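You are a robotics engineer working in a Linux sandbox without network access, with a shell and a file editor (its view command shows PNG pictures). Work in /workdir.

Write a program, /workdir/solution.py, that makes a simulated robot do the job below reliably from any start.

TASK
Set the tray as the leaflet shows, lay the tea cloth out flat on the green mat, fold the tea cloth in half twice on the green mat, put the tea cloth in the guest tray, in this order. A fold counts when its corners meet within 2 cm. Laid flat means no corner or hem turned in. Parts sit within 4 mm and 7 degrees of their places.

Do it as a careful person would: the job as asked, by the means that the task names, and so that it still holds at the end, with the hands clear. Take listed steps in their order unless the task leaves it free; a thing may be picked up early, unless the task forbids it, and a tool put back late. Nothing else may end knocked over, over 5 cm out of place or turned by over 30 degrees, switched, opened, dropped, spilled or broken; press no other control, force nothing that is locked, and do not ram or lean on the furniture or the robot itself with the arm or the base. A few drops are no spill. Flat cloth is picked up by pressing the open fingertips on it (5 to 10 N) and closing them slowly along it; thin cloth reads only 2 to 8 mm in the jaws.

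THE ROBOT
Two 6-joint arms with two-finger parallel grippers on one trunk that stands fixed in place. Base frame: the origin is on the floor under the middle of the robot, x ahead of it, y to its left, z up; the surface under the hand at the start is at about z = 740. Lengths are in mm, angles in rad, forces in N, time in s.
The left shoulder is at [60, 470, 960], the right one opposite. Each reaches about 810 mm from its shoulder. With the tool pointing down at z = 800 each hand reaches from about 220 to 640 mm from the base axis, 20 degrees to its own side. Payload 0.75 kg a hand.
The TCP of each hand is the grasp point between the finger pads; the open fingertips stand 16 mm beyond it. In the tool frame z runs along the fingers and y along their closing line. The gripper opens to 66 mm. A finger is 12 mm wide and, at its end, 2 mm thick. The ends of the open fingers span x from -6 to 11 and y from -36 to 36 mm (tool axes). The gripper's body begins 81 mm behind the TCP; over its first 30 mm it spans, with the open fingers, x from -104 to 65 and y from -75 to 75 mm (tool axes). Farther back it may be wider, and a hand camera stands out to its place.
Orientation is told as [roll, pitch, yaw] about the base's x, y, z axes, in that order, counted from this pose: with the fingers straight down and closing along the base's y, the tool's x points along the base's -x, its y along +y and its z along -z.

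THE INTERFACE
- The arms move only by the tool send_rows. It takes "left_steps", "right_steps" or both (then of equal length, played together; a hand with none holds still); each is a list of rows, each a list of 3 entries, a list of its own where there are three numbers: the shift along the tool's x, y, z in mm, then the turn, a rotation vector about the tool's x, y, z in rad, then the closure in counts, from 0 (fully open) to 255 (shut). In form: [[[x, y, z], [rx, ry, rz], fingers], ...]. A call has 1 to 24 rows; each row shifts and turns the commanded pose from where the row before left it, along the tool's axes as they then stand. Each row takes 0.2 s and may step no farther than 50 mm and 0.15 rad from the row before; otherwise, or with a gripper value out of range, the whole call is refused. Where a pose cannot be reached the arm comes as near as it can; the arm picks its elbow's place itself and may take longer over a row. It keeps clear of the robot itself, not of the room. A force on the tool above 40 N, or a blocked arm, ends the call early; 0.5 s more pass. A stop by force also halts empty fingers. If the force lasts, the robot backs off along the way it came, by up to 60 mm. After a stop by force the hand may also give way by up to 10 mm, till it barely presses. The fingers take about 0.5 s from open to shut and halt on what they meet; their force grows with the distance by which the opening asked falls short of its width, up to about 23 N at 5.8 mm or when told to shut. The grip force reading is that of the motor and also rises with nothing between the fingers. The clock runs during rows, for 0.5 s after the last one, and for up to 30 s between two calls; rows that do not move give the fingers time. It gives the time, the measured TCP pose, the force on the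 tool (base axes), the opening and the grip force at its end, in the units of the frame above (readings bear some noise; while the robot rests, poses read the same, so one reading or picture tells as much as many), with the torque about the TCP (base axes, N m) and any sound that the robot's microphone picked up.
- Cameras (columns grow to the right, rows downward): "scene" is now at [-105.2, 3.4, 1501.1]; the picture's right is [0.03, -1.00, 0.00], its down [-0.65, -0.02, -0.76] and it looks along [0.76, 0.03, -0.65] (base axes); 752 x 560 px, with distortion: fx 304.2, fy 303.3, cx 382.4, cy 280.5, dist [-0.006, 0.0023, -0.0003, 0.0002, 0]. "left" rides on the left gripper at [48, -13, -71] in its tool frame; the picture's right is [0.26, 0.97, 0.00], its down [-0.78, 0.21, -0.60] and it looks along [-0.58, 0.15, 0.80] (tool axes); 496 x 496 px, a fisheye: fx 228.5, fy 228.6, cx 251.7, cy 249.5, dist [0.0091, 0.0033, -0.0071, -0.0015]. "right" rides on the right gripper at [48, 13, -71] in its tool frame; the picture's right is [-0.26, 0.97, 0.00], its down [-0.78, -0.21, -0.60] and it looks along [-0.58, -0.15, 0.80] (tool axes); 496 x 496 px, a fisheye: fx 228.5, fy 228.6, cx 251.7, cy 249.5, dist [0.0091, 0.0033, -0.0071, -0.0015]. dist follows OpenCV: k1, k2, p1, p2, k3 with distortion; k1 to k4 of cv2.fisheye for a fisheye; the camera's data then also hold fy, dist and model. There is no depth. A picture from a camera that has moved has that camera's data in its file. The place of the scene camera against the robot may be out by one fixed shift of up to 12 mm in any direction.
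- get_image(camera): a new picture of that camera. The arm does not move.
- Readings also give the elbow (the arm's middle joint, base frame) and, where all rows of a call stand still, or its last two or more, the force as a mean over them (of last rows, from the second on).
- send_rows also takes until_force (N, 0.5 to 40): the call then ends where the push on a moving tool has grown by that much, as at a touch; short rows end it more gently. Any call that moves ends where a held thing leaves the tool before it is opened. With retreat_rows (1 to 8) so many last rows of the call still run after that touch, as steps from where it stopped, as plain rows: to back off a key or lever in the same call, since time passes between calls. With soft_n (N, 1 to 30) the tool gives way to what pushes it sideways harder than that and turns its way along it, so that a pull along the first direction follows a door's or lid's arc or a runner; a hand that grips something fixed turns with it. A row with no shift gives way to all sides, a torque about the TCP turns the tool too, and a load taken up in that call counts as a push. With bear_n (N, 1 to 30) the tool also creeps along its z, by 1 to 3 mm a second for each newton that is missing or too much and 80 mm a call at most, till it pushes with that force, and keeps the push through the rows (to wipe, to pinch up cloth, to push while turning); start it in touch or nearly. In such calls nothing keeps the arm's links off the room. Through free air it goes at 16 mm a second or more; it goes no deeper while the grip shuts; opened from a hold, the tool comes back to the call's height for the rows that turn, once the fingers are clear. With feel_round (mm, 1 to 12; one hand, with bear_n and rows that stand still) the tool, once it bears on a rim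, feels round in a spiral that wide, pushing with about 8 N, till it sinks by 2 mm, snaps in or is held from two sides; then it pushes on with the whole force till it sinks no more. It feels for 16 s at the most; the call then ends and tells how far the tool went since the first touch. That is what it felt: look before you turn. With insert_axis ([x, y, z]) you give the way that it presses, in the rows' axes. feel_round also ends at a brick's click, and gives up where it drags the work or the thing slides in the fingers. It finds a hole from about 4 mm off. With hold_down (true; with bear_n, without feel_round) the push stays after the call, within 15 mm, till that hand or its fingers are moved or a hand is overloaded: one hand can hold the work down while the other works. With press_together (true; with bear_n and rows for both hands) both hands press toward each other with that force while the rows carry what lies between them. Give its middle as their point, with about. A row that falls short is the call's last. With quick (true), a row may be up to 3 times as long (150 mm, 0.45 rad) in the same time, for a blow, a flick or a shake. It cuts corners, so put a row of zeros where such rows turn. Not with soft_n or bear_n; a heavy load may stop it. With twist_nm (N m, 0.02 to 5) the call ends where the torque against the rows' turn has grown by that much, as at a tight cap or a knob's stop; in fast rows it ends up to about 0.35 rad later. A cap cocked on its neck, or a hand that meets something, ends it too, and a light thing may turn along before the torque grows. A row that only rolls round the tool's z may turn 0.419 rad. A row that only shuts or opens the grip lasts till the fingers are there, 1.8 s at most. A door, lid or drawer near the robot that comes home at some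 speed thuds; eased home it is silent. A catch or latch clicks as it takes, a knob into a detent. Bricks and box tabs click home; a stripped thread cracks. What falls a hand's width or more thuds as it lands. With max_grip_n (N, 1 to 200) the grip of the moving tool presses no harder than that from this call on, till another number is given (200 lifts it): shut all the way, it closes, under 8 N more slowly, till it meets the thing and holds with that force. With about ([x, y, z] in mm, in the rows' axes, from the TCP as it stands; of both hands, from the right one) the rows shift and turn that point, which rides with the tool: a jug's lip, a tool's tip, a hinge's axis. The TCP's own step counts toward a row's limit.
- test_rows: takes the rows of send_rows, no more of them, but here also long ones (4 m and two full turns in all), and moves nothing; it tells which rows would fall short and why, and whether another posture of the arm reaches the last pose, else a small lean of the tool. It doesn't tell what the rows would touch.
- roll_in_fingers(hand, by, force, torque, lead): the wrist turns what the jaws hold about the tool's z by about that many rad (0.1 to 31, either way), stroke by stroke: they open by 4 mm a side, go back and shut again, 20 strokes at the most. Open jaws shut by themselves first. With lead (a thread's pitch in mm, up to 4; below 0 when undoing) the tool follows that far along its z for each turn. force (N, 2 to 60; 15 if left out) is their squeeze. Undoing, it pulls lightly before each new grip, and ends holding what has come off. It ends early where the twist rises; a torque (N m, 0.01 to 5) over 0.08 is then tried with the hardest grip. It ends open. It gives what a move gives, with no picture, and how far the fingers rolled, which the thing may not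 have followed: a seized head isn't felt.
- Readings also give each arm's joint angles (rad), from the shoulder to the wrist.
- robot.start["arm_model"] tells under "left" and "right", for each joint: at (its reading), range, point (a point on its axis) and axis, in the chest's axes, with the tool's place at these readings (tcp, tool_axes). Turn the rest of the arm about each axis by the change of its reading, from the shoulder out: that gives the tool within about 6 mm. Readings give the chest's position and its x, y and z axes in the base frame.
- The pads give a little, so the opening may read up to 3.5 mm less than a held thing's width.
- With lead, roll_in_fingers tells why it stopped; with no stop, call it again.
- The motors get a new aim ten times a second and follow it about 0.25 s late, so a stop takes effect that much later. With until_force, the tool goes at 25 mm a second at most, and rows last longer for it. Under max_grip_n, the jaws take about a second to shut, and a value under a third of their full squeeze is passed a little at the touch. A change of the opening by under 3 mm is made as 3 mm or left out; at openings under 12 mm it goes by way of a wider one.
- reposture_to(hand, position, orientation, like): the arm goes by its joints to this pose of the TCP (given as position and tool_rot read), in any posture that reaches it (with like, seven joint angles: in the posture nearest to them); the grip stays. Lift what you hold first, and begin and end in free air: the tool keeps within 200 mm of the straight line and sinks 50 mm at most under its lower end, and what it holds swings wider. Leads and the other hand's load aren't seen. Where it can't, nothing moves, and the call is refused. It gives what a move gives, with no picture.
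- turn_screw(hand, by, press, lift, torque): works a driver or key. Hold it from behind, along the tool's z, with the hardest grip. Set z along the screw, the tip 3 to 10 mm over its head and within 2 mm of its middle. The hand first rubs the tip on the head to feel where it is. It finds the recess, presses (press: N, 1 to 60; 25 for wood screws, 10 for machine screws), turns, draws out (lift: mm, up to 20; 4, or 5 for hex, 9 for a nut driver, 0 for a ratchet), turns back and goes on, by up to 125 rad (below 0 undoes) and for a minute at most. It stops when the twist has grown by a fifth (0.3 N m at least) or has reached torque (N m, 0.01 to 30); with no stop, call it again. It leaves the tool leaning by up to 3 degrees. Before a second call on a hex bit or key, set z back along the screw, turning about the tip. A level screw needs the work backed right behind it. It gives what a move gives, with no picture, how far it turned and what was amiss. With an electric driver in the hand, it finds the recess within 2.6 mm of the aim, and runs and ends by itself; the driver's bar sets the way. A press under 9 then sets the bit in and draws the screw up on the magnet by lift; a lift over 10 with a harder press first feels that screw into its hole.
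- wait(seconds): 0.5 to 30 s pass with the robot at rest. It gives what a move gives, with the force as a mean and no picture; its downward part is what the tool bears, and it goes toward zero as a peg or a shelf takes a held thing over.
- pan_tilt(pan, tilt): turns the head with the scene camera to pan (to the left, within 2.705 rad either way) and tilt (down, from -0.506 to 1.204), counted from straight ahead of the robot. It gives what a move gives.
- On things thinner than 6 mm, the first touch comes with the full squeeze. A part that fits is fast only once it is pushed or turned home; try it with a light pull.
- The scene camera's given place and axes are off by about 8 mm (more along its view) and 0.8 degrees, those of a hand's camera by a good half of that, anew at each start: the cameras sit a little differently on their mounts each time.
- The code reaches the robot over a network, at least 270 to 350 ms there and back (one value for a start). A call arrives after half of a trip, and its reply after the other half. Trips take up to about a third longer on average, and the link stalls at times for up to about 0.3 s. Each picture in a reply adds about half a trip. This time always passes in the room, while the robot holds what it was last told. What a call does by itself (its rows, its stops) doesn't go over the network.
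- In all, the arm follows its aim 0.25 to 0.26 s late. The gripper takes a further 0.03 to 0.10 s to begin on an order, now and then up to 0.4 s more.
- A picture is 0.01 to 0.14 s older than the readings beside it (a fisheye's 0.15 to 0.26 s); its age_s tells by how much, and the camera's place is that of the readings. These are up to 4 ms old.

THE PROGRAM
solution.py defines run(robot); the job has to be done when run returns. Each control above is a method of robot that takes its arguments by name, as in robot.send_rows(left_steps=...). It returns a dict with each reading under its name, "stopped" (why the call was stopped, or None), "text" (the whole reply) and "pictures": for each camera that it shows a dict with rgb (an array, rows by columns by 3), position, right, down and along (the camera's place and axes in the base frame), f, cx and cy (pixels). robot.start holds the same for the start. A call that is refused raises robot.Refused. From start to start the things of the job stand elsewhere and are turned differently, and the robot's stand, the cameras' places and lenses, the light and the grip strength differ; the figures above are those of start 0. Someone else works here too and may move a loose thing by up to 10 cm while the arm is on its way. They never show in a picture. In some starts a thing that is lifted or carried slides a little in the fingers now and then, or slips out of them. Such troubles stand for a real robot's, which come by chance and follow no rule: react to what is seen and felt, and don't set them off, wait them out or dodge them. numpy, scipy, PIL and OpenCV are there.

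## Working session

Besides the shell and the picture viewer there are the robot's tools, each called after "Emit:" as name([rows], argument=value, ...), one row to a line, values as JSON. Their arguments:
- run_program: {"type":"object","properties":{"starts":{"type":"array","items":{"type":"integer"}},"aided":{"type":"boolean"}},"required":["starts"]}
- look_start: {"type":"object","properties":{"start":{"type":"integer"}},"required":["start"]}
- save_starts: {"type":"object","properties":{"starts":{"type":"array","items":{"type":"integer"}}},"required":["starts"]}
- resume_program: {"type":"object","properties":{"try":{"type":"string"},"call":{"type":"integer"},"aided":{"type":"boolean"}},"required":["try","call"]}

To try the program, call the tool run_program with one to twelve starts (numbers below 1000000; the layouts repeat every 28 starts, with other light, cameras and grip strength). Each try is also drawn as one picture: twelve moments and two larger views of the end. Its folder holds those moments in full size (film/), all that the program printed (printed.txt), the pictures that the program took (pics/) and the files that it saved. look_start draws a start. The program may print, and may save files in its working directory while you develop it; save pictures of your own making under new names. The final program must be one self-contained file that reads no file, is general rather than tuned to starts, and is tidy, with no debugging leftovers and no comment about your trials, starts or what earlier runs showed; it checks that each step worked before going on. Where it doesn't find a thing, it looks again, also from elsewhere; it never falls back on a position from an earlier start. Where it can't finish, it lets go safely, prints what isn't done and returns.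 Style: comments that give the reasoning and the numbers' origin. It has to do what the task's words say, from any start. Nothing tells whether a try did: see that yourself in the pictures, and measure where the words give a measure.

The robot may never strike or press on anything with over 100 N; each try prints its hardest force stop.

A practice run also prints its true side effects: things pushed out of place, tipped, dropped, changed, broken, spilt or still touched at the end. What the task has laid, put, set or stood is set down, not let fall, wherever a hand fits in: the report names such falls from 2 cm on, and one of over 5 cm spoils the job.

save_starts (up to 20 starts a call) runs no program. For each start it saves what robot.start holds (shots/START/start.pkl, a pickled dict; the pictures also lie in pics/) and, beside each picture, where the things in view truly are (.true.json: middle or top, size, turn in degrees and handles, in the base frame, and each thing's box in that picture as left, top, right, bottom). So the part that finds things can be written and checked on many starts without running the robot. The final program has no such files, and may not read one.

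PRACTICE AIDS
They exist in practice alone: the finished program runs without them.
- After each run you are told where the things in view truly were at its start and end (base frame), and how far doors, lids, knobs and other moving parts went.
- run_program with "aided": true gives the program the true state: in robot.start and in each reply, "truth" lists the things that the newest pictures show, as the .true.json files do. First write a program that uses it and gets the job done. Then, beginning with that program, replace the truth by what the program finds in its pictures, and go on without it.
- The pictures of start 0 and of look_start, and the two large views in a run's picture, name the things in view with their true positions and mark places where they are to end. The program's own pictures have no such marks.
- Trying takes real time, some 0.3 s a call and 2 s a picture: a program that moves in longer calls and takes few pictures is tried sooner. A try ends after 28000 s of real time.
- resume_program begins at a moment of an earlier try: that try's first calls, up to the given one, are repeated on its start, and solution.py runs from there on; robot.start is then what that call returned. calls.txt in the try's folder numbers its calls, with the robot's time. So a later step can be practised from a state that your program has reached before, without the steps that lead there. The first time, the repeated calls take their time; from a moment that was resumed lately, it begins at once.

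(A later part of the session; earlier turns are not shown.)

```bash
cd /workdir; cat src/10_geometry.py src/20_pictures.py src/40_arms.py
```

```text
import cv2
import numpy as np
from scipy.optimize import least_squares
from scipy.spatial.transform import Rotation

HANDS = ("left", "right")
SIDE = {"left": 1.0, "right": -1.0}
UP = np.array([0.0, 0.0, 1.0])
TABLE = 740.0                       # top of the table and of the mat


class Trouble(Exception):
    """A step could not be done; the text says which."""


# ---------------------------------------------------------------- geometry

def unit(v):
    v = np.asarray(v, float)
    return v / (np.linalg.norm(v, axis=-1, keepdims=True) + 1e-12)


def norm(v):
    return np.linalg.norm(v, axis=-1)


def at(xy, z):
    """The point(s) xy at height z."""
    xy = np.asarray(xy, float)[..., :2]
    return np.concatenate([xy, np.broadcast_to(np.asarray(z, float), xy.shape[:-1])[..., None]], -1)


def heading(angle):
    return np.stack([np.cos(angle), np.sin(angle)], -1)


def bearing(v):
    return np.arctan2(v[..., 1], v[..., 0])


def wrap(angle, period=2 * np.pi):
    return (angle + period / 2) % period - period / 2


def turn(vector):
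    return cv2.Rodrigues(np.asarray(vector, float))[0]


def turn_of(matrix):
    return Rotation.from_matrix(matrix).as_rotvec()


def about_z(a):
    c, s = np.cos(a), np.sin(a)
    return np.array([[c, -s, 0], [s, c, 0], [0, 0, 1.0]])


def about_y(a):
    c, s = np.cos(a), np.sin(a)
    return np.array([[c, 0, s], [0, 1.0, 0], [-s, 0, c]])


def tool_axes(yaw, tilt=0.0, toward=None):
    """Tool axes: fingers down, the hand camera looking along yaw, then the fingers
    swung by tilt toward the bearing `toward` (yaw itself if left out)."""
    toward = yaw if toward is None else toward
    swing = turn(tilt * np.array([np.sin(toward), -np.cos(toward), 0.0]))
    return swing @ about_z(yaw) @ np.diag([-1.0, 1.0, -1.0])


def yaw_of(axes):
    return bearing(axes[:, 1]) - np.pi / 2


def left_of(v):
    return np.stack([-v[..., 1], v[..., 0]], -1)


def rectangle(place, size):
    """Corners, counter-clockwise from the near right, of a rectangle at (x, y, yaw)."""
    signs = np.array([[-1, -1], [1, -1], [1, 1], [-1, 1]]) * np.asarray(size) / 2
    return place[:2] + signs @ about_z(place[2])[:2, :2].T


def local(place, points):
    """Points in the axes of a thing at (x, y, yaw)."""
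    return (np.asarray(points, float)[..., :2] - place[:2]) @ about_z(place[2])[:2, :2]


def world(place, points):
    return np.asarray(points, float) @ about_z(place[2])[:2, :2].T + place[:2]


# -------------------------------------------------------------- kinematics
# Lengths are those of robot.start["arm_model"] with all joints at zero. The
# reading's third joint is fixed and left out; the left arm's roll joints count
# the other way round.

SHOULDER = {"left": np.array([60.0, 470.0, 960.0]), "right": np.array([60.0, -470.0, 960.0])}
JOINT_SIGN = {"left": np.array([-1.0, 1, 1, -1, 1, -1]), "right": np.ones(6)}
UPPER_ARM = np.array([59.6, 0.0, 300.0])
FOREARM = 300.0
HAND = 199.7
# The joints' ranges less a margin; the elbow and the wrist also stay clear of straight.
JOINT_LOW = np.array([-2.9, -1.7, 0.47, -2.9, 0.2, -2.9])
JOINT_HIGH = np.array([2.9, 1.17, 3.0, 2.9, 2.1, 2.9])


def forward(hand, q):
    """TCP, tool axes, elbow and wrist at joint angles q."""
    upper = about_z(q[0]) @ about_y(q[1])
    fore = upper @ about_y(q[2])
    axes = fore @ about_z(q[3]) @ about_y(q[4]) @ about_z(q[5])
    elbow = SHOULDER[hand] + upper @ UPPER_ARM
    wrist = elbow + FOREARM * fore[:, 2]
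    return wrist + HAND * axes[:, 2], axes, elbow, wrist


def inverse(hand, position, axes):
    """Elbow-up joint angles for a pose, or None beyond the arm's length."""
    w = position - HAND * axes[:, 2] - SHOULDER[hand]
    a, kink = norm(UPPER_ARM), np.arctan2(UPPER_ARM[0], UPPER_ARM[2])
    cosine = (w @ w - a * a - FOREARM ** 2) / (2 * a * FOREARM)
    if abs(cosine) > 1:
        return None
    bend = np.arccos(cosine)
    q0 = np.arctan2(w[1], w[0])
    q1 = (np.arctan2(norm(w[:2]), w[2]) - kink
          - np.arctan2(FOREARM * np.sin(bend), a + FOREARM * cosine))
    q2 = bend + kink
    m = (about_z(q0) @ about_y(q1 + q2)).T @ axes
    return np.array([q0, q1, q2, np.arctan2(m[1, 2], m[0, 2]),
                     np.arccos(np.clip(m[2, 2], -1, 1)), np.arctan2(m[2, 1], -m[2, 0])])


def camera_mount(hand):
    """Nominal place and axes (right, down, along) of a hand camera in its tool frame."""
    s = SIDE[hand]
    along = unit([-0.5767, 0.1528 * s, 0.8025])
    right = np.array([0.256 * s, 0.9667, 0.0])
    right = unit(right - along * (right @ along))
    return np.array([48.0, -12.7 * s, -70.7]), np.stack([right, np.cross(along, right), along], 1)


MOUNT = {hand: camera_mount(hand) for hand in HANDS}


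# ---------------------------------------------------------------- pictures

def sample(image, pixels):
    """Image values at any array of (column, row) positions; zero outside."""
    pixels = np.asarray(pixels, np.float32)
    flat = pixels.reshape(-1, 2)
    padded = np.concatenate([flat, np.zeros((-len(flat) % 500 or 500, 2), np.float32)]).reshape(-1, 500, 2)
    values = cv2.remap(image, padded[..., 0], padded[..., 1], cv2.INTER_LINEAR)
    return values.reshape(-1, *image.shape[2:])[:len(flat)].reshape(*pixels.shape[:-1], *image.shape[2:])


class View:
    """A picture with its lens. position and axes begin as the robot gives them and
    are then replaced by the calibrated ones."""

    def __init__(self, name, shot):
        self.name = name
        self.image = cv2.GaussianBlur(np.asarray(shot["rgb"], np.float32), (0, 0), 0.7)
        self.position = self.given_position = np.array(shot["position"], float)
        axes = np.stack([shot["right"], shot["down"], shot["along"]], 1)
        self.axes = self.given_axes = turn(turn_of(axes))
        self.centre = np.array([shot["cx"], shot["cy"]])
        self.focal = np.array([shot["f"], shot.get("fy", shot["f"])])
        self.fisheye = shot.get("model") == "fisheye"
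        self.k = np.array(shot.get("dist", np.zeros(5)), float)
        if name in HANDS:
            shift, mount = MOUNT[name]
            tool = self.axes @ mount.T
            self.joints = inverse(name, self.position - tool @ shift, tool)

    def _stretch(self, t):
        """Radial factor of the lens at angle (fisheye) or tangent t."""
        k, t2 = self.k, t * t
        if self.fisheye:
            return 1 + t2 * (k[0] + t2 * (k[1] + t2 * (k[2] + t2 * k[3])))
        return 1 + t2 * (k[0] + t2 * (k[1] + t2 * k[4]))

    def project(self, points):
        p = (np.asarray(points, float) - self.position) @ self.axes
        r = norm(p[..., :2]) + 1e-9
        t = np.minimum(np.arctan2(r, p[..., 2]), 1.4)
        t = t if self.fisheye else np.minimum(np.tan(t), 2.5)
        return self.centre + self.focal * p[..., :2] * (t * self._stretch(t) / r)[..., None]

    def rays(self, pixels):
        """Unit rays through pixels, in the camera's axes."""
        p = (np.asarray(pixels, float) - self.centre) / self.focal
        r = norm(p) + 1e-9
        t = r
        for _ in range(5):
            t = r / self._stretch(t)
        t = t if self.fisheye else np.arctan(t)
        return at(p * (np.sin(t) / r)[..., None], np.cos(t))

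    def on_plane(self, pixels, z):
        rays = self.rays(pixels) @ self.axes.T
        return self.position + rays * ((z - self.position[2]) / np.minimum(rays[..., 2], -1e-3))[..., None]

    def colours(self, points):
        return sample(self.image, self.project(points))


class Plan:
    """A view redrawn from straight above on the level plane z; rows run along x."""

    def __init__(self, view, centre, size, z, scale):
        self.scale = scale
        self.origin = np.asarray(centre, float)[:2] - np.asarray(size) / 2
        rows, columns = (np.broadcast_to(size, 2) / scale).astype(int)
        self.grid = self.origin + scale * np.moveaxis(np.mgrid[:rows, :columns], 0, -1)
        self.image = view.colours(at(self.grid, z))

    def blobs(self, mask, least_area):
        """Outlines (mm) of the mask's patches of at least that many mm2, largest first."""
        found = cv2.findContours(mask.astype(np.uint8), cv2.RETR_EXTERNAL, cv2.CHAIN_APPROX_NONE)[0]
        found = [c for c in found if cv2.contourArea(c) * self.scale ** 2 >= least_area]
        found.sort(key=cv2.contourArea, reverse=True)
        return [self.origin + self.scale * c[:, 0, ::-1] for c in found]


def area(outline):
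    return cv2.contourArea(np.asarray(outline, np.float32))


def opened(mask, size):
    kernel = cv2.getStructuringElement(cv2.MORPH_ELLIPSE, (size, size))
    return cv2.morphologyEx(mask.astype(np.uint8), cv2.MORPH_OPEN, kernel) > 0


def closed(mask, size):
    kernel = cv2.getStructuringElement(cv2.MORPH_ELLIPSE, (size, size))
    return cv2.morphologyEx(mask.astype(np.uint8), cv2.MORPH_CLOSE, kernel) > 0


# Surfaces are told apart by a = log(G/R) and b = log(B/G), which shadows and exposure
# leave alone. Their usual (a, b): mat (0.17, -0.40), table (-0.11, -0.30), wood (-0.40,
# -0.70), cloth (0.15, 0.30). The limits lie between these and allow for colour casts.

MAT_COLOUR = np.array([89.0, 106.0, 70.0])      # each camera's gains make the mat look so


def chroma(image):
    logs = np.log(image + 3.0)
    return logs[..., 1] - logs[..., 0], logs[..., 2] - logs[..., 1]


def is_mat(image):
    a, b = chroma(image)
    return (a > 0.06) & (a < 0.3) & (b < -0.22) & (image[..., 1] > 30)


def is_table(image):
    a, b = chroma(image)
    return (a < -0.02) & (a > -0.21) & (b < -0.15) & (b > -0.46) & (image[..., 0] > 70)


def is_wood(image):
    a, b = chroma(image)
    return (a < -0.24) & (b < -0.42) & (image[..., 0] > 45)


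def is_blue(image):
    return (chroma(image)[1] > 0.06) & (image[..., 2] > image[..., 0] + 7)


def is_pale(image, limit=-0.25):
    """Less yellow than table, mat and wood: paper, china, the cloth's stripes and sheen."""
    return (chroma(image)[1] > limit) & (image.max(-1) > 45)


def is_bamboo(image):
    a, b = chroma(image)
    return (a < -0.1) & (a > -0.6) & (b < -0.52) & (image[..., 0] > 45)


def is_finger(image):
    return image.max(-1) < 42


def is_lit(image):
    return image.max(-1) > 60


def border(image, inside, outside, gap=4):
    """Sub-pixel points where one kind of surface gives way to another, with outward normals."""
    found = cv2.findContours(opened(inside(image), 3).astype(np.uint8), cv2.RETR_LIST, cv2.CHAIN_APPROX_NONE)[0]
    found = [c[:, 0].astype(float) for c in found if len(c) > 60]
    if not found:
        return np.zeros((0, 2)), np.zeros((0, 2))
    points = np.concatenate([c[::2] for c in found])
    along = np.concatenate([(np.roll(c, -4, 0) - np.roll(c, 4, 0))[::2] for c in found])
    normals = unit(along[:, ::-1] * [-1, 1])
    steps = np.arange(-gap, gap + 1.01, 0.5)
    cuts = sample(image, points[:, None] + steps[:, None] * normals[:, None])
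    clean = inside(cuts[:, :2]).all(1) & outside(cuts[:, -2:]).all(1)
    points, normals, cuts = points[clean], normals[clean], cuts[clean]
    change = cuts[:, -1] - cuts[:, 0]
    share = np.einsum("nsk,nk->ns", cuts - cuts[:, :1], change) / (change ** 2).sum(1)[:, None]
    offsets = steps[-1] - 0.5 * (np.clip(share, 0, 1).sum(1) - 0.5)
    return points + offsets[:, None] * normals, normals


# ------------------------------------------------------------------ motion
# A joint comes to rest short of its aim by its friction, and the shoulder and elbow sag.
# Both were read off joint angles against commands and are added to the aim beforehand.

FRICTION = np.array([2.3, 12.5, 7.0, 2.5, 3.0, 2.5]) * 1e-3     # rad
TAKE_UP = np.array([2.0, 2.0, 5.0, 4.0, 4.0, 4.0]) * 1e-3       # travel over which it is added
STIFFNESS = 2.0                         # N per mm that the aim lies below a surface
FULL_OPEN = 66.0
FAST, STEADY, SLOW = 34.0, 20.0, 8.0    # mm a row
TURN_ARM = 300.0                        # a turn of 1 rad counts as so many mm of path


def sag(hand, q):
    elbow, wrist = (norm((p - SHOULDER[hand])[:2]) for p in forward(hand, q)[2:])
    return np.array([0, 2.3e-5 * (elbow + 1.4 * wrist), 2.7e-5 * (wrist - elbow), 0, 0, 0])


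def between(a, b, share):
    """The pose that share of the way from pose a to pose b."""
    return a[0] + share * (b[0] - a[0]), a[1] @ turn(share * turn_of(a[1].T @ b[1]))


class Arms:
    """Both arms in the calibrated frame. A pose is (fingertips' middle, tool axes)."""

    def __init__(self, robot):
        self.robot = robot
        self.calibration = Calibration(np.zeros(3), np.zeros(3))
        self.q, self.opening, self.force = {}, {}, {}
        self._read(robot.start)
        self.aim = {hand: self.q[hand] - sag(hand, self.q[hand]) for hand in HANDS}
        self.closure = {hand: 0 for hand in HANDS}

    def _read(self, reply):
        self.reply = reply
        for hand in HANDS:
            axes = Rotation.from_euler("xyz", reply[hand + "_tool_rot"]).as_matrix() @ tool_axes(0.0)
            q = inverse(hand, np.array(reply[hand + "_position"], float), axes)
            read = np.array(reply[hand + "_joint angles"])[[0, 1, 3, 4, 5, 6]] * JOINT_SIGN[hand]
            self.q[hand] = q if q is not None and abs(q - read).max() < 0.02 else read
            self.opening[hand] = reply[hand + "_grip_width"]
            self.force[hand] = np.array(reply.get(hand + "_mean force", reply[hand + "_contact_force"]))

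    def pose(self, hand, q=None):
        position, axes = self.calibration.tool(hand, self.q[hand] if q is None else q)
        return position + axes @ TIP, axes

    def joints(self, hand, pose):
        return self.calibration.joints(hand, pose[0] - pose[1] @ TIP, pose[1])

    def look(self, camera):
        view = View(camera, self.robot.get_image(camera=camera)["pictures"][camera])
        view.opening = self.opening.get(camera)
        view.image *= self.calibration.gain.get(camera, 1)
        return self.calibration.place(view)

    def _send(self, aims, bearable="as was asked", **options):
        """Play joint aims, one a row and hand. Returns whether it was stopped for the bearable reason."""
        count = len(next(iter(aims.values())))
        size = int(np.ceil(count / np.ceil(count / 24)))
        for first in range(0, count, size):
            steps = {}
            for hand, series in aims.items():
                steps[hand + "_steps"] = rows = []
                position, axes = forward(hand, self.aim[hand])[:2]
                for aim, closure in series[first:first + size]:
                    ahead, turned = forward(hand, aim)[:2]
                    shift, twist = (ahead - position) @ axes, turn_of(axes.T @ turned)
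                    rows.append([shift.round(3).tolist(), twist.round(5).tolist(), int(closure)])
                    position, axes, self.aim[hand], self.closure[hand] = ahead, turned, aim, closure
            reply = self.robot.send_rows(**steps, **options)
            self._read(reply)
            if reply["stopped"]:
                for hand in aims:       # a stop sets the command to the measured pose
                    self.aim[hand] = self.q[hand].copy()
                if bearable not in reply["stopped"]:
                    raise Trouble("a move was " + reply["stopped"].split(";")[0])
                return True
        return False

    def _track(self, hand, poses, lengths, shares):
        """Joint angles at those shares of a chain of straight lines from the present pose."""
        chain = [self.pose(hand)] + poses
        ends = np.r_[0, np.cumsum(lengths)]
        track = []
        for s in shares * ends[-1]:
            i = min(np.searchsorted(ends, s, "right"), len(poses)) - 1
            track.append(self.joints(hand, between(chain[i], chain[i + 1], (s - ends[i]) / lengths[i])))
        if track[-1] is None:
            raise Trouble("the %s hand can't reach %s" % (hand, poses[-1][0].round()))
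        # Where the line leaves the arm's range, the joints go straight across the gap.
        track = [self.q[hand]] + track
        known = [i for i, q in enumerate(track) if q is not None]
        return np.array([np.interp(np.arange(1, len(track)), known, [track[i][j] for i in known])
                         for j in range(6)]).T

    def _lengths(self, hand, poses):
        chain = [self.pose(hand)] + poses
        return [max(norm(b[0] - a[0]), TURN_ARM * norm(turn_of(a[1].T @ b[1])), 1e-3)
                for a, b in zip(chain, chain[1:])]

    def move(self, paths, speed=FAST, opening=None, free=True, **options):
        """Move hands through poses: paths is {hand: pose or list of poses}. Paths with equally
        many poses keep step. opening is one width, or two between which it changes on the way.
        free says that the hands end clear of everything."""
        paths = {hand: path if isinstance(path, list) else [path] for hand, path in paths.items()}
        lengths = {hand: self._lengths(hand, path) for hand, path in paths.items()}
        if len({len(path) for path in paths.values()}) == 1:
            lengths = dict.fromkeys(paths, np.max(list(lengths.values()), 0))
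        length = max(sum(legs) for legs in lengths.values())
        count = int(np.ceil(length / speed))
        while True:
            # Ease in and out, so that nothing swings and the joints end on their friction's edge.
            pace = np.ones(count)
            if length > 8:
                pace = np.r_[0.5, pace[1:], 0.55, 0.25]
            shares = np.cumsum(pace) / pace.sum()
            tracks = {hand: self._track(hand, path, lengths[hand], shares) for hand, path in paths.items()}
            aims, leans = {}, {}
            for hand, track in tracks.items():
                closures = [self.closure[hand] if opening is None else
                            self.counts(np.interp(share, (0, 1), np.broadcast_to(opening, 2))) for share in shares]
                before = self.q[hand]
                lean = np.clip((self.aim[hand] + sag(hand, before) - before) / FRICTION, -1, 1)
                aims[hand], sure = [], np.zeros(6)
                for q, closure in zip(track, closures):
                    lean = np.clip(lean + (q - before) / TAKE_UP, -1, 1)
                    sure = np.where((q - before) * lean >= 0, sure + abs(q - before), 0)
                    aims[hand].append((q - sag(hand, q) + lean * FRICTION, closure))
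                    before = q
                leans[hand] = lean, sure > 2 * TAKE_UP
            if all(self._within_a_row(hand, aims[hand]) for hand in aims):
                break
            count += 1 + count // 4
        gaps = [hands_apart([self.pose(hand, tracks[hand][i] if hand in tracks else None) for hand in HANDS])
                for i in range(len(shares))]
        if min(gaps) < min(-4.0, gaps[0] - 1):      # the model is some 15 mm too fat
            raise Trouble("the hands would touch each other")
        stopped = self._send(aims, **options)
        if free and not stopped:
            # What a joint still lacks is a steady error of the aim; later moves make up for it.
            for hand, (lean, moved) in leans.items():
                resting = self.q[hand] - sag(hand, self.q[hand]) + lean * FRICTION
                self.aim[hand] = np.where(moved, resting, self.aim[hand])
        return stopped

    def _within_a_row(self, hand, aims):
        poses = [forward(hand, aim)[:2] for aim in [self.aim[hand]] + [a[0] for a in aims]]
        return all(norm(b[0] - a[0]) < 49 and norm(turn_of(a[1].T @ b[1])) < 0.147
                   for a, b in zip(poses, poses[1:]))

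    def centre(self, targets, offset=np.zeros(3), within=0.7):
        """Bring the fingertips, or a point at that offset from them in the tool's axes, over
        {hand: (x, y)}. Only the arm's foot and the wrist turn: they have little friction."""
        def spot(hand, q):
            position, axes = self.calibration.tool(hand, q)
            return (position + axes @ (TIP + offset))[:2]

        for _ in range(4):
            aims = {}
            for hand, target in targets.items():
                here = spot(hand, self.q[hand])
                if norm(target[:2] - here) > within:
                    joints = np.eye(6)[[0, 4]]
                    levers = np.array([spot(hand, self.q[hand] + 1e-3 * j) - here for j in joints]) / 1e-3
                    change = np.linalg.solve(levers.T, target[:2] - here) @ joints
                    aims[hand] = [(self.aim[hand] + np.clip(1.1 * change, -0.03, 0.03), self.closure[hand])]
            if not aims:
                break
            self._send(aims)

    @staticmethod
    def counts(opening):
        return int(round(255 * (1 - np.clip(opening / FULL_OPEN, 0, 1))))

    def grip(self, hands, openings, **options):
        """Rows that stand still and take the fingers through these openings (mm)."""
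        self._send({hand: [(self.aim[hand], self.counts(w)) for w in openings] for hand in hands}, **options)

    def glide(self, hands, openings):
        """The same at an even 0.2 s a row: a slight roll to and fro keeps rows from waiting."""
        roll = np.array([0, 0, 0, 0, 0, 0.002])
        aims = {hand: self.aim[hand] for hand in hands}
        rows = {hand: [(aims[hand] + i % 2 * roll, self.counts(w)) for i, w in enumerate(openings)] for hand in hands}
        # Cloth that brushes the pads while it buckles can count as a thing that got lost.
        if self._send(rows, "left the tool"):
            self._send({hand: rows[hand][-1:] for hand in hands}, "left the tool")

    def press(self, hands, force):
        """With the fingertips on something, shift their aim until they push with about that force.
        Returns how far each aim was raised."""
        raised = dict.fromkeys(hands, 0.0)
        for _ in range(3):
            aims = {}
            for hand in hands:
                step = np.clip((self.force[hand][2] - force) / STIFFNESS, -4, 3)
                position, axes = forward(hand, self.aim[hand])[:2]
                aim = inverse(hand, position + step * UP, axes)
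                if abs(step) > 1.2 and aim is not None:
                    aims[hand] = [(aim, self.closure[hand])]
                    raised[hand] += step
            if not aims:
                break
            self._send(aims)
        return raised

    def reaches(self, hand, pose):
        """Whether the pose leaves every joint room for corrections."""
        q = self.joints(hand, pose)
        return q is not None and (q > JOINT_LOW + 0.09).all() and (q < JOINT_HIGH - 0.06).all()

    def swung(self, hand, point, axes, least=0.0, most=1.3):
        """A pose at point: these axes with the fingers swung away from the shoulder (close by,
        toward it) just as far as the reach needs. None if there is none."""
        outward = bearing(point - SHOULDER[hand])
        for tilt in sorted(np.arange(least - 0.6, most + 1e-6, 0.03), key=lambda tilt: abs(tilt - least)):
            pose = np.array(point, float), turn(tilt * np.array([np.sin(outward), -np.cos(outward), 0])) @ axes
            if self.reaches(hand, pose):
                return pose
        return None

    def reaching(self, hand, point, yaw=None, least=0.0, most=1.0):
        """The same from upright fingers."""
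        yaw = bearing(point - SHOULDER[hand]) if yaw is None else yaw
        return self.swung(hand, point, tool_axes(yaw), least, most)

    def parked(self, hand):
        """Beside the table's middle, where the hand hides nothing from the scene camera."""
        return np.array([290.0, 640.0 * SIDE[hand], 985.0]), tool_axes(0.0)

    def park(self, hands=HANDS):
        paths = {}
        for hand in hands:
            position, axes = self.pose(hand)
            # Up first: at 900 the fingertips clear all that stands on the table.
            rise = self.swung(hand, at(position, 900.0), axes) if position[2] < 880 else None
            paths[hand] = ([rise] if rise else []) + [self.parked(hand)]
        self.move(paths)


def calibrate(arms):
    """Find mat and tray, and fit the errors of arms and cameras."""
    arms.park()
    for pan, tilt in ((0.0, 0.85), (0.0, 0.7), (0.25, 0.95), (-0.25, 0.95)):
        arms.robot.pan_tilt(pan=pan, tilt=tilt)
        arms.robot.wait(seconds=0.5)
        scene = arms.look("scene")
        mat, tray = find_mat_and_tray(scene)
        if mat is not None and tray is not None:
            break
    else:
        raise Trouble("the green mat or the guest tray was not found")
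    calibration = arms.calibration = Calibration(mat, tray)
    views = {"scene": [scene], "left": [], "right": []}
    # Each hand looks at the edges from places and turns that move every joint. Entries:
    # x from the mat's middle, y from it toward the hand's side, height, yaw inward, tilt.
    near_mat = [(-160, 40, 980, 0.2, 0.0), (-60, 20, 900, 0.9, 0.4), (-150, 0, 890, -0.1, 0.0)]
    aside = [(-130, 290, 960, 0.5, 0.0), (0, 270, 900, 0.8, 0.0), (-140, 250, 900, 0.0, 0.35)]
    for first in HANDS:
        for stations in zip(near_mat, aside):
            poses = {}
            for hand in HANDS:
                x, y, z, yaw, tilt = stations[hand != first]
                point = at(mat[:2] + [x, y * SIDE[hand]], z)
                point[0] = np.clip(point[0], 280, 430)      # short of the leaflet
                poses[hand] = arms.reaching(hand, point, -yaw * SIDE[hand], tilt)
            arms.move({hand: pose for hand, pose in poses.items() if pose})
            arms.grip(HANDS, [FULL_OPEN])
            for hand in HANDS:
                views[hand].append(arms.look(hand))
    for series in views.values():
        calibration.balance(series)
        for view in series:
            calibration.add(view)
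    fitted = calibration.solve()
    calibration.sightings = []
    for hand in HANDS:
        if fitted.get((hand, "mat"), 0) < 200 or fitted.get((hand, "fingers"), 0) < 100:
            raise Trouble("the %s hand's camera could not be calibrated" % hand)
    return fitted
```

```bash
cd /workdir; cat src/50_room.py src/70_seeing_cloth.py src/80_cloth.py
```

```text
# --------------------------------------------------------------- obstacles

BASKET_SIZE = np.array([180.0, 200.0])
BASKET_TOP = TABLE + 30.0
BASKET_FLOOR = TABLE + 5.0
LEAFLET_TOP = TABLE + 270.0


# The gripper as boxes in its tool frame, from its silhouettes: the fingers' rails, the block
# on its stalk, the camera, the motor with the wrist.
HAND_BOXES = np.array([[[-38, -77, -112], [30, 77, -64]], [[-116, -30, -138], [-30, 30, -94]],
                       [[28, -28, -112], [66, 28, -55]], [[-42, -42, -235], [46, 42, -110]]]) - TIP
HAND_BODY = np.concatenate([np.stack(np.meshgrid(*(np.linspace(a, b, 2 + int((b - a) / 24)) for a, b in box.T)), -1)
                           .reshape(-1, 3) for box in HAND_BOXES])


def hand_points(opening):
    """Points all over a hand in its tool axes, counted from the fingertips' middle. A finger
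    widens from 12 x 2 mm at its end to about 44 x 42 mm at the body."""
    fingers = [[x - TIP[0], s * (opening / 2 + y), -back] for back in (0, 8, 16, 26, 38, 52, 68, 84)
               for x in (max(-1.5 - 0.38 * back, -22), 3.5, min(8.5 + 0.2 * back, 22))
               for y in (0, 2 + back / 2) for s in (-1, 1)]
    return np.concatenate([HAND_BODY, fingers])


def hands_apart(poses):
    """The gap between the two grippers at these poses."""
    if norm(poses[0][0] - poses[1][0]) > 450:
        return 100.0
    gaps = []
    for (position, axes), (other, other_axes) in (poses, poses[::-1]):
        points = ((position + hand_points(50.0) @ axes.T - other) @ other_axes)[:, None]
        beyond = np.maximum(HAND_BOXES[:, 0] - points, points - HAND_BOXES[:, 1])
        gaps.append((norm(np.maximum(beyond, 0)) + np.minimum(beyond.max(-1), 0)).min())
    return min(*gaps, 100.0)


class Room:
    """What stands on the table, each thing as an upright box with rounded corners."""

    def __init__(self):
        self.things = {}

    def put(self, name, place, size, top, rounding=0.0):
        self.things[name] = np.array(place, float), np.array(size) / 2 - rounding, top, rounding

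    def beside(self, name, points):
        """How far points lie outside a thing, seen from above."""
        if name not in self.things:
            return np.full(np.shape(points)[:-1], np.inf)
        place, half, _, rounding = self.things[name]
        beyond = abs(local(place, points)) - half
        return norm(np.maximum(beyond, 0)) + np.minimum(beyond.max(-1), 0) - rounding

    def distance(self, points, skip=()):
        """The least gap between any of the points and any thing."""
        return min((np.maximum(self.beside(name, points), points[..., 2] - thing[2]).min()
                    for name, thing in self.things.items() if name not in skip), default=np.inf)

    def clearance(self, pose, opening, skip=()):
        """The gap that a hand leaves to the things, and its body to the table."""
        points = pose[0] + hand_points(opening) @ pose[1].T
        return min(self.distance(points, skip), points[:len(HAND_BODY), 2].min() - TABLE)

    def find_basket(self, scene, tray):
        """By its size. Cloth in it hides stretches of the rim, so it is also tried with the cloth."""
        plan = Plan(scene, (480, 100), (560, 1100), BASKET_TOP - 5, 2.0)
        elsewhere = (abs(local(tray, plan.grid)) < TRAY_SIZE / 2 + 30).all(-1) | (self.beside("leaflet", plan.grid) < 0)
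        bamboo = opened(is_bamboo(plan.image) & ~elsewhere, 2)
        for mask in (bamboo, closed(bamboo | cloth_mask(plan), 3)):
            for outline in plan.blobs(mask, 1500):
                place, size = box_of(outline)
                within = (abs(local(place, plan.grid)) < size / 2).all(-1)
                if (abs(np.sort(size) - BASKET_SIZE) < 22).all() and bamboo[within].mean() > 0.05:
                    self.put("basket", place, np.maximum(size, BASKET_SIZE[np.argsort(size)]), BASKET_TOP, 25.0)
                    return

    def find_leaflet(self, scene, mat):
        """The leaflet leans back from its foot, which is the near border of the big pale patch."""
        plan = Plan(scene, mat[:2] + [290, 0], (320, 900), TABLE, 2.0)
        for outline in plan.blobs(opened(is_pale(plan.image), 3), 15000)[:1]:
            ys = np.unique(outline[:, 1])
            xs = np.array([outline[outline[:, 1] == y, 0].min() for y in ys])
            half = len(ys) // 2
            slope = np.median((xs[half:2 * half] - xs[:half]) / (ys[half:2 * half] - ys[:half]))
            foot = np.median(xs - slope * ys)
            ends = np.percentile(ys[abs(xs - slope * ys - foot) < 12], [0, 100])
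            place = np.array([foot + slope * ends.mean(), ends.mean(), -np.arctan(slope)])
            self.put("leaflet", np.r_[world(place, [90, 0]), place[2]], (180, np.ptp(ends) + 10), LEAFLET_TOP)


# -------------------------------------------------------- seeing the cloth

CLOTH = 300.0                       # the side of the square tea cloth
STRIPES = np.array([1, 3, 5]) / 6   # where its white stripes meet two of its hems


def cloth_mask(plan):
    """The blue parts and the stripes and sheen between them."""
    blue = opened(is_blue(plan.image), 3)
    beside = cv2.distanceTransform(np.uint8(~blue), cv2.DIST_L2, 3) * plan.scale < 7
    return opened(closed(blue, int(11 / plan.scale) | 1) | (beside & is_pale(plan.image, -0.17)), 3)


class Corner:
    """A tip of an outline: where it is, its angle, and which way the cloth lies from it."""

    def __init__(self, outline, index):
        self.index, self.point = index, outline[index]
        arms = [outline[(index + s * np.arange(4, 17)) % len(outline)] for s in (-1, 1)]
        self.back, self.ahead = (unit(arm[-5:].mean(0) - arm[:5].mean(0)) for arm in arms)
        self.angle = (bearing(self.back) - bearing(self.ahead)) % (2 * np.pi)
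        self.inward = heading(bearing(self.ahead) + self.angle / 2)
        # Blur rounds a tip off, and a turned-in tip is missing altogether: the gap between
        # the outline and the point where its two edges would meet tells which.
        a, b = (arm.mean(0) for arm in arms)
        along = np.linalg.lstsq(np.stack([self.back, -self.ahead], 1), b - a, rcond=None)[0][0]
        self.tip = a + along * self.back
        self.blunt = norm(outline - self.tip).min()
        if self.blunt > 6:
            self.tip = self.point


class Shape:
    """The cloth's outline on a level plane, counter-clockwise in steps of 2 mm."""
    STEP = 2.0

    def __init__(self, view, outline, z):
        self.view, self.z = view, z
        if cv2.contourArea(np.float32(outline), oriented=True) < 0:
            outline = outline[::-1]
        outline = sum(np.roll(outline, k, 0) for k in range(-2, 3)) / 5
        ring = np.concatenate([outline, outline[:1]])
        run = np.r_[0, np.cumsum(norm(np.diff(ring, axis=0)))]
        self.outline = np.stack([np.interp(np.arange(0, run[-1], self.STEP), run, c) for c in ring.T], 1)
        self.area = area(self.outline)
        self.place, self.size = box_of(self.outline)
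        back, ahead = (np.roll(self.outline, k, 0) - self.outline for k in (11, -11))
        angle = (bearing(back) - bearing(ahead)) % (2 * np.pi)
        sharpest = angle <= np.min([np.roll(angle, k) for k in range(-10, 11)], 0)
        self.corners = [Corner(self.outline, i) for i in np.flatnonzero(sharpest & (angle < 2.45))]
        for corner in self.corners:
            self._judge(corner)

    @classmethod
    def seen(cls, view, centre, size, z=TABLE + 2, scale=1.0, least_area=6000):
        plan = Plan(view, centre, size, z, scale)
        found = plan.blobs(cloth_mask(plan), least_area)
        return cls(view, found[0], z) if found else None

    def depth(self, points):
        """How far inside the outline points lie; negative outside."""
        ring = np.float32(self.outline)
        points = np.asarray(points, float)
        found = [cv2.pointPolygonTest(ring, tuple(p), True) for p in points.reshape(-1, 2)]
        return np.reshape(found, points.shape[:-1])

    def edge(self, first, second):
        """The outline from one corner on to another."""
        count = (second.index - first.index) % len(self.outline)
        return np.roll(self.outline, -first.index, 0)[:count + 1]

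    def _stripes(self, corner, way):
        """How far from a corner white stripes meet the outline, going on (1) or back (-1)."""
        steps = np.arange(9, 50)
        rim = self.outline[(corner.index + way * steps) % len(self.outline)]
        along = unit(np.roll(self.outline, -4, 0) - np.roll(self.outline, 4, 0))
        inward = left_of(along[(corner.index + way * steps) % len(self.outline)])
        red = np.mean([self.view.colours(at(rim + depth * inward, self.z))[:, 0] for depth in (10, 13, 16)], 0)
        # A stripe gives back about three times the red of the blue ground; sheen up to 1.5 times.
        peaks = (red > 1.6 * np.percentile(red, 40)) & (red >= np.roll(red, 1)) & (red >= np.roll(red, -1))
        return norm(rim[peaks] - corner.tip)

    def _judge(self, corner):
        """At a real corner a stripe meets one of the two hems a sixth of the side away, and none
        meets the other. striped says which (1 ahead, -1 back); it is 0 at the end of a fold."""
        corner.striped = 0
        if 0.9 < corner.angle < 2.0:
            ahead, back = self._stripes(corner, 1), self._stripes(corner, -1)
            for way, these, others in ((1, ahead, back), (-1, back, ahead)):
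                if len(these) and (abs(these - STRIPES[0] * CLOTH) < 13).all() and not (others < 75).any():
                    corner.striped = way

    def hem(self, first, second):
        """Whether the outline from one corner to the next could be one whole hem."""
        length = self.STEP * (len(self.edge(first, second)) - 1)
        return 0.8 * CLOTH < length < 1.1 * CLOTH and norm(first.tip - second.tip) > 0.85 * length

    def nearest(self, point, within=np.inf):
        """The corner nearest to a point; None if there is none so near."""
        near = [corner for corner in self.corners if norm(corner.tip - point) < within]
        return min(near, key=lambda corner: norm(corner.tip - point), default=None)

    def inside(self, point, way, depth):
        """The spot on the line through point along `way` where it has entered the cloth by depth."""
        line = point + np.arange(-40.0, 60.0)[:, None] * way
        return line[np.argmax(self.depth(line) > 0)] + depth * way

    def square(self):
        """The four corners, counter-clockwise from the near right, if the cloth lies open with
        no more than ripples in it; else None."""
        corners = [self.nearest(point, 60) for point in rectangle(self.place, self.size)]
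        if all(corners) and self.area > 0.75 * CLOTH ** 2 and all(
                first.angle < 2.0 and self.hem(first, second) for first, second in zip(corners, corners[1:] + corners)):
            return corners
        return None


def square_place(tips):
    """The place (x, y, yaw) of the square that fits four tips best."""
    centre, model = tips.mean(0), rectangle(np.zeros(3), (1, 1))
    return np.r_[centre, np.arctan2((left_of(model) * (tips - centre)).sum(), (model * (tips - centre)).sum())]


# ------------------------------------------------------ handling the cloth

PINCH_FORCE = 7.0       # N on the open fingertips; the task says 5 to 10
CORNER_GRIP = 42.0      # openings to pinch from: narrow at a corner, to gather little,
FOLD_GRIP = 58.0        # and wide on a fold line, so that all layers buckle
CORNER_TILT = 0.3       # keeps the grippers' bodies apart at the two ends of a hem
# How a hanging strip comes down taut while its foot stays put, from a catenary that
# friction just holds: the hand's way ahead and its height, as shares of the length.
LAYING = np.array([[0, 1.05], [0.17, 0.93], [0.35, 0.82], [0.52, 0.69], [0.68, 0.54], [0.8, 0.41],
                   [0.88, 0.29], [0.94, 0.18], [0.98, 0.08], [1, 0]])


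def rising(start, end):
    """Stations from one to another, up first and across later."""
    shares = np.arange(1, 7)[:, None] / 6
    return start + shares ** np.array([1.5, 1.5, 0.8, 1.5, 1.5])[:len(start)] * (end - start)


def laying(start, end, length):
    """Stations that lay down what hangs by that length. What the way has beyond the length
    is used up early: brushing over the mat turns the hem backward, so that it can't tuck in."""
    way = norm((end - start)[:2])
    brushed = np.minimum(np.linspace(0, 2.2, len(LAYING)), 1) * max(way - length, 0)
    ahead = LAYING[:, 0] * length + brushed
    stations = start + (ahead / ahead[-1])[:, None] * (end - start)
    stations[:, 2] = end[2] + LAYING[:, 1] * length
    return stations


class Pair:
    """Both hands as they hold one line of the cloth. A station is that line's middle (x, y, z),
    its bearing from the right hand to the left, and its length."""

    def __init__(self, arms, poses, upright=False):
        self.arms = arms
        left, right = (poses[hand][0] for hand in HANDS)
        self.start = np.r_[(left + right) / 2, bearing(left - right), norm((left - right)[:2])]
        self.axes = {hand: tool_axes(yaw_of(axes), CORNER_TILT) if upright else axes
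                     for hand, (_, axes) in poses.items()}

    def station(self, xy, z, turned=0.0):
        return np.r_[xy, z, self.start[3] + turned, self.start[4]]

    def paths(self, stations):
        """The hands' poses at the stations; None if they can't reach or would meet."""
        paths = {hand: [] for hand in HANDS}
        for x, y, z, angle, span in stations:
            poses = [self.arms.swung(hand, at([x, y] + SIDE[hand] * span / 2 * heading(angle), z),
                                     about_z(angle - self.start[3]) @ self.axes[hand]) for hand in HANDS]
            if not all(poses) or hands_apart(poses) < 6:
                return None
            for hand, pose in zip(HANDS, poses):
                paths[hand].append(pose)
        return paths

    def go(self, stations, speed, **options):
        paths = self.paths(stations)
        if paths is None:
            raise Trouble("the hands can't reach where the cloth has to go")
        self.arms.move(paths, speed, **options)


class ClothHands:
    """Looking at the cloth, pinching it, stroking it and letting it go."""

    def __init__(self, arms, room):
        self.arms, self.room = arms, room
        self.mat, self.tray = arms.calibration.value["mat"], arms.calibration.value["tray"]

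    def survey(self):
        """The cloth's outline from the scene camera, with the hands out of the way."""
        self.arms.park()
        scene = self.arms.look("scene")
        self.room.find_leaflet(scene, self.mat)
        self.room.find_basket(scene, self.tray)
        shape = Shape.seen(scene, self.mat[:2], (560, 1300))
        if shape is None:
            raise Trouble("the tea cloth is not to be seen")
        return shape

    def free_width(self):
        """The stretch of y over which the mat is free of the basket."""
        ys = self.mat[1] + np.arange(-200.0, 201.0, 2.0)
        xs = self.mat[0] + np.arange(-170.0, 171.0, 20.0)
        free = self.room.beside("basket", np.stack(np.meshgrid(xs, ys), -1)).min(1) > 0
        return ys[0], ys[np.argmin(np.r_[free, False]) - 1]

    def come_over(self, poses, opening):
        """To low poses; from afar by way of a height that clears all on the table."""
        paths = {}
        for hand, (point, axes) in poses.items():
            above = None
            if norm((self.arms.pose(hand)[0] - point)[:2]) > 100:
                above = self.arms.swung(hand, at(point + [0, 50 * SIDE[hand], 0], max(point[2], 880.0)), axes)
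            paths[hand] = [above or (point, axes), (point, axes)]
        self.arms.move(paths, opening=opening)

    def close_up(self, poses, height, size):
        """Hover over the poses and outline the cloth there with each hand's own camera."""
        self.come_over({hand: self.arms.swung(hand, point + height * UP, axes) or (point + 45 * UP, axes)
                        for hand, (point, axes) in poses.items()}, FULL_OPEN)
        self.arms.grip(poses, [FULL_OPEN])
        return {hand: Shape.seen(self.arms.look(hand), point, size, point[2], size / 400, 1000)
                for hand, (point, _) in poses.items()}

    def touching(self, hand, xy, yaw, opening, least=0.0, floor=TABLE, skip=()):
        """Both fingertips on the floor round xy, closing across yaw. For reach the hand tilts
        about its closing line only, so that both fingers press alike. None if there is no room."""
        for tilt in np.arange(least, 0.86, 0.04):
            axes = tool_axes(yaw, tilt)
            # Tilted, a fingertip stands on its corner, 5 mm from its middle.
            point = at(xy, floor) - axes @ np.array([5.0, 0, 0.9]) * min(1, tilt / 0.15)
            if self.arms.reaches(hand, (point, axes)) and self.arms.joints(hand, (point + 45 * UP, axes)) is not None:
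                return (point, axes) if self.room.clearance((point, axes), opening, skip) > 4 else None
        return None

    def corner_pose(self, hand, shape, corner, yaw, opening=CORNER_GRIP):
        """The pinch nearest to a corner that has both fingertips well on the cloth, or None."""
        across = left_of(heading(yaw)) * (opening / 2 + 1)
        for inset in np.arange(22.0, 80.0, 2.0):
            spots = corner.tip + inset * corner.inward + np.arange(-10, 11, 2)[:, None] * left_of(corner.inward)
            margins = np.minimum(shape.depth(spots + across), shape.depth(spots - across))
            if margins.max() > 5.5:
                return self.touching(hand, spots[margins.argmax()], yaw, opening, CORNER_TILT)
        return None

    def corner_poses(self, hand, shape, corner):
        """The best few pinches. Closing across the corner leaves the least crease; other ways
        serve where reach or room forbid that."""
        poses = []
        for twist in (0.0, 0.4, -0.4, 0.8, -0.8, np.pi / 2):
            for flip in (0.0, np.pi):
                pose = len(poses) < 5 and self.corner_pose(hand, shape, corner, bearing(corner.inward) + twist + flip)
                poses += [pose] if pose else []
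        return poses

    def bear_down(self, poses, force):
        """From just above, press the fingertips on the cloth. Returns each aim's height over its pose."""
        self.arms.move({hand: (point - 2 * UP, axes) for hand, (point, axes) in poses.items()}, SLOW, free=False)
        return {hand: raised - 2 for hand, raised in self.arms.press(poses, force).items()}

    def pinch(self, poses, opening, lift=20.0):
        """Press the open fingertips on the cloth, close slowly and lift a little. Returns the
        hands that got nothing."""
        arms = self.arms
        self.come_over({hand: (point + 30 * UP, axes) for hand, (point, axes) in poses.items()}, opening)
        self.bear_down(poses, PINCH_FORCE)
        # Under 12 mm the jaws go by way of a wider opening, so the last step is one jump.
        arms.glide(poses, np.linspace(opening, 14, 9)[1:])
        arms.grip(poses, [0, 0])
        arms.move({hand: (point + lift * UP, axes) for hand, (point, axes) in poses.items()}, SLOW)
        return [hand for hand in poses if not self.holds(hand)]

    def holds(self, hand):
        return self.arms.closure[hand] == 255 and self.arms.opening[hand] > 0.6

    def pinch_corners(self, corners, poses):
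        """Pinch {hand: corner} at about these poses, each placed anew by a close look.
        Returns how far from the tips the hands hold."""
        insets = {}
        for opening in (CORNER_GRIP, FOLD_GRIP):
            for hand, near in self.close_up(poses, 70.0, 180.0).items():
                found = near and near.nearest(corners[hand].tip, 25)
                pose = found and self.corner_pose(hand, near, found, yaw_of(poses[hand][1]), opening)
                if not pose:
                    raise Trouble("a corner of the tea cloth is not where it was")
                poses, insets[hand] = {**poses, hand: pose}, norm(pose[0][:2] - found.tip)
            poses = {hand: poses[hand] for hand in self.pinch(poses, opening)}
            if not poses:
                return insets
        raise Trouble("a corner of the tea cloth could not be pinched")

    def unpinch(self, hands, opening):
        """The pinch backwards: pressing while the fingers open irons its crease out."""
        poses = {}
        for hand in hands:
            point, axes = self.arms.pose(hand)
            poses[hand] = self.touching(hand, point[:2], yaw_of(axes), opening)
        pressing = {hand: pose for hand, pose in poses.items() if pose}
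        if pressing:
            self.bear_down(pressing, PINCH_FORCE - 1)
        self.arms.glide(hands, np.r_[np.linspace(14, opening, 6), opening, opening])
        self.back_off(hands)

    def let_go(self, hands):
        self.arms.grip(hands, [32.0])
        self.back_off(hands)

    def back_off(self, hands):
        paths = {}
        for hand in hands:
            point, axes = self.arms.pose(hand)
            paths[hand] = [self.arms.swung(hand, point + way, axes) or (point, axes)
                           for way in (12 * UP, 20 * UP - 50 * axes[:, 2])]
        self.arms.move(paths, 14)

    def stroking(self, hand, start, end):
        """The two poses of a stroke with shut fingers, or None."""
        yaw = bearing((start + end) / 2 - SHOULDER[hand][:2])
        farther = max(start, end, key=lambda xy: norm(xy - SHOULDER[hand][:2]))
        for yaw in (yaw, yaw + 0.6, yaw - 0.6):
            pose = self.touching(hand, farther, yaw, 0.0)
            if pose:
                path = [(pose[0] + at(xy - farther, 0.0), pose[1]) for xy in (start, end)]
                if all(self.arms.reaches(hand, pose) and self.room.clearance(pose, 0.0) > 2 for pose in path):
                    return path
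        return None

    def stroke(self, paths):
        """Press shut fingertips on the cloth and slide them: the cloth clings to them more than to the mat."""
        starts = {hand: path[0] for hand, path in paths.items()}
        self.come_over({hand: (point + 35 * UP, axes) for hand, (point, axes) in starts.items()}, 0.0)
        heights = self.bear_down(starts, PINCH_FORCE)
        self.arms.move({hand: [(point + (heights[hand] - 1) * UP, axes) for point, axes in path]
                        for hand, path in paths.items()}, SLOW, free=False)
        self.back_off(paths)
```

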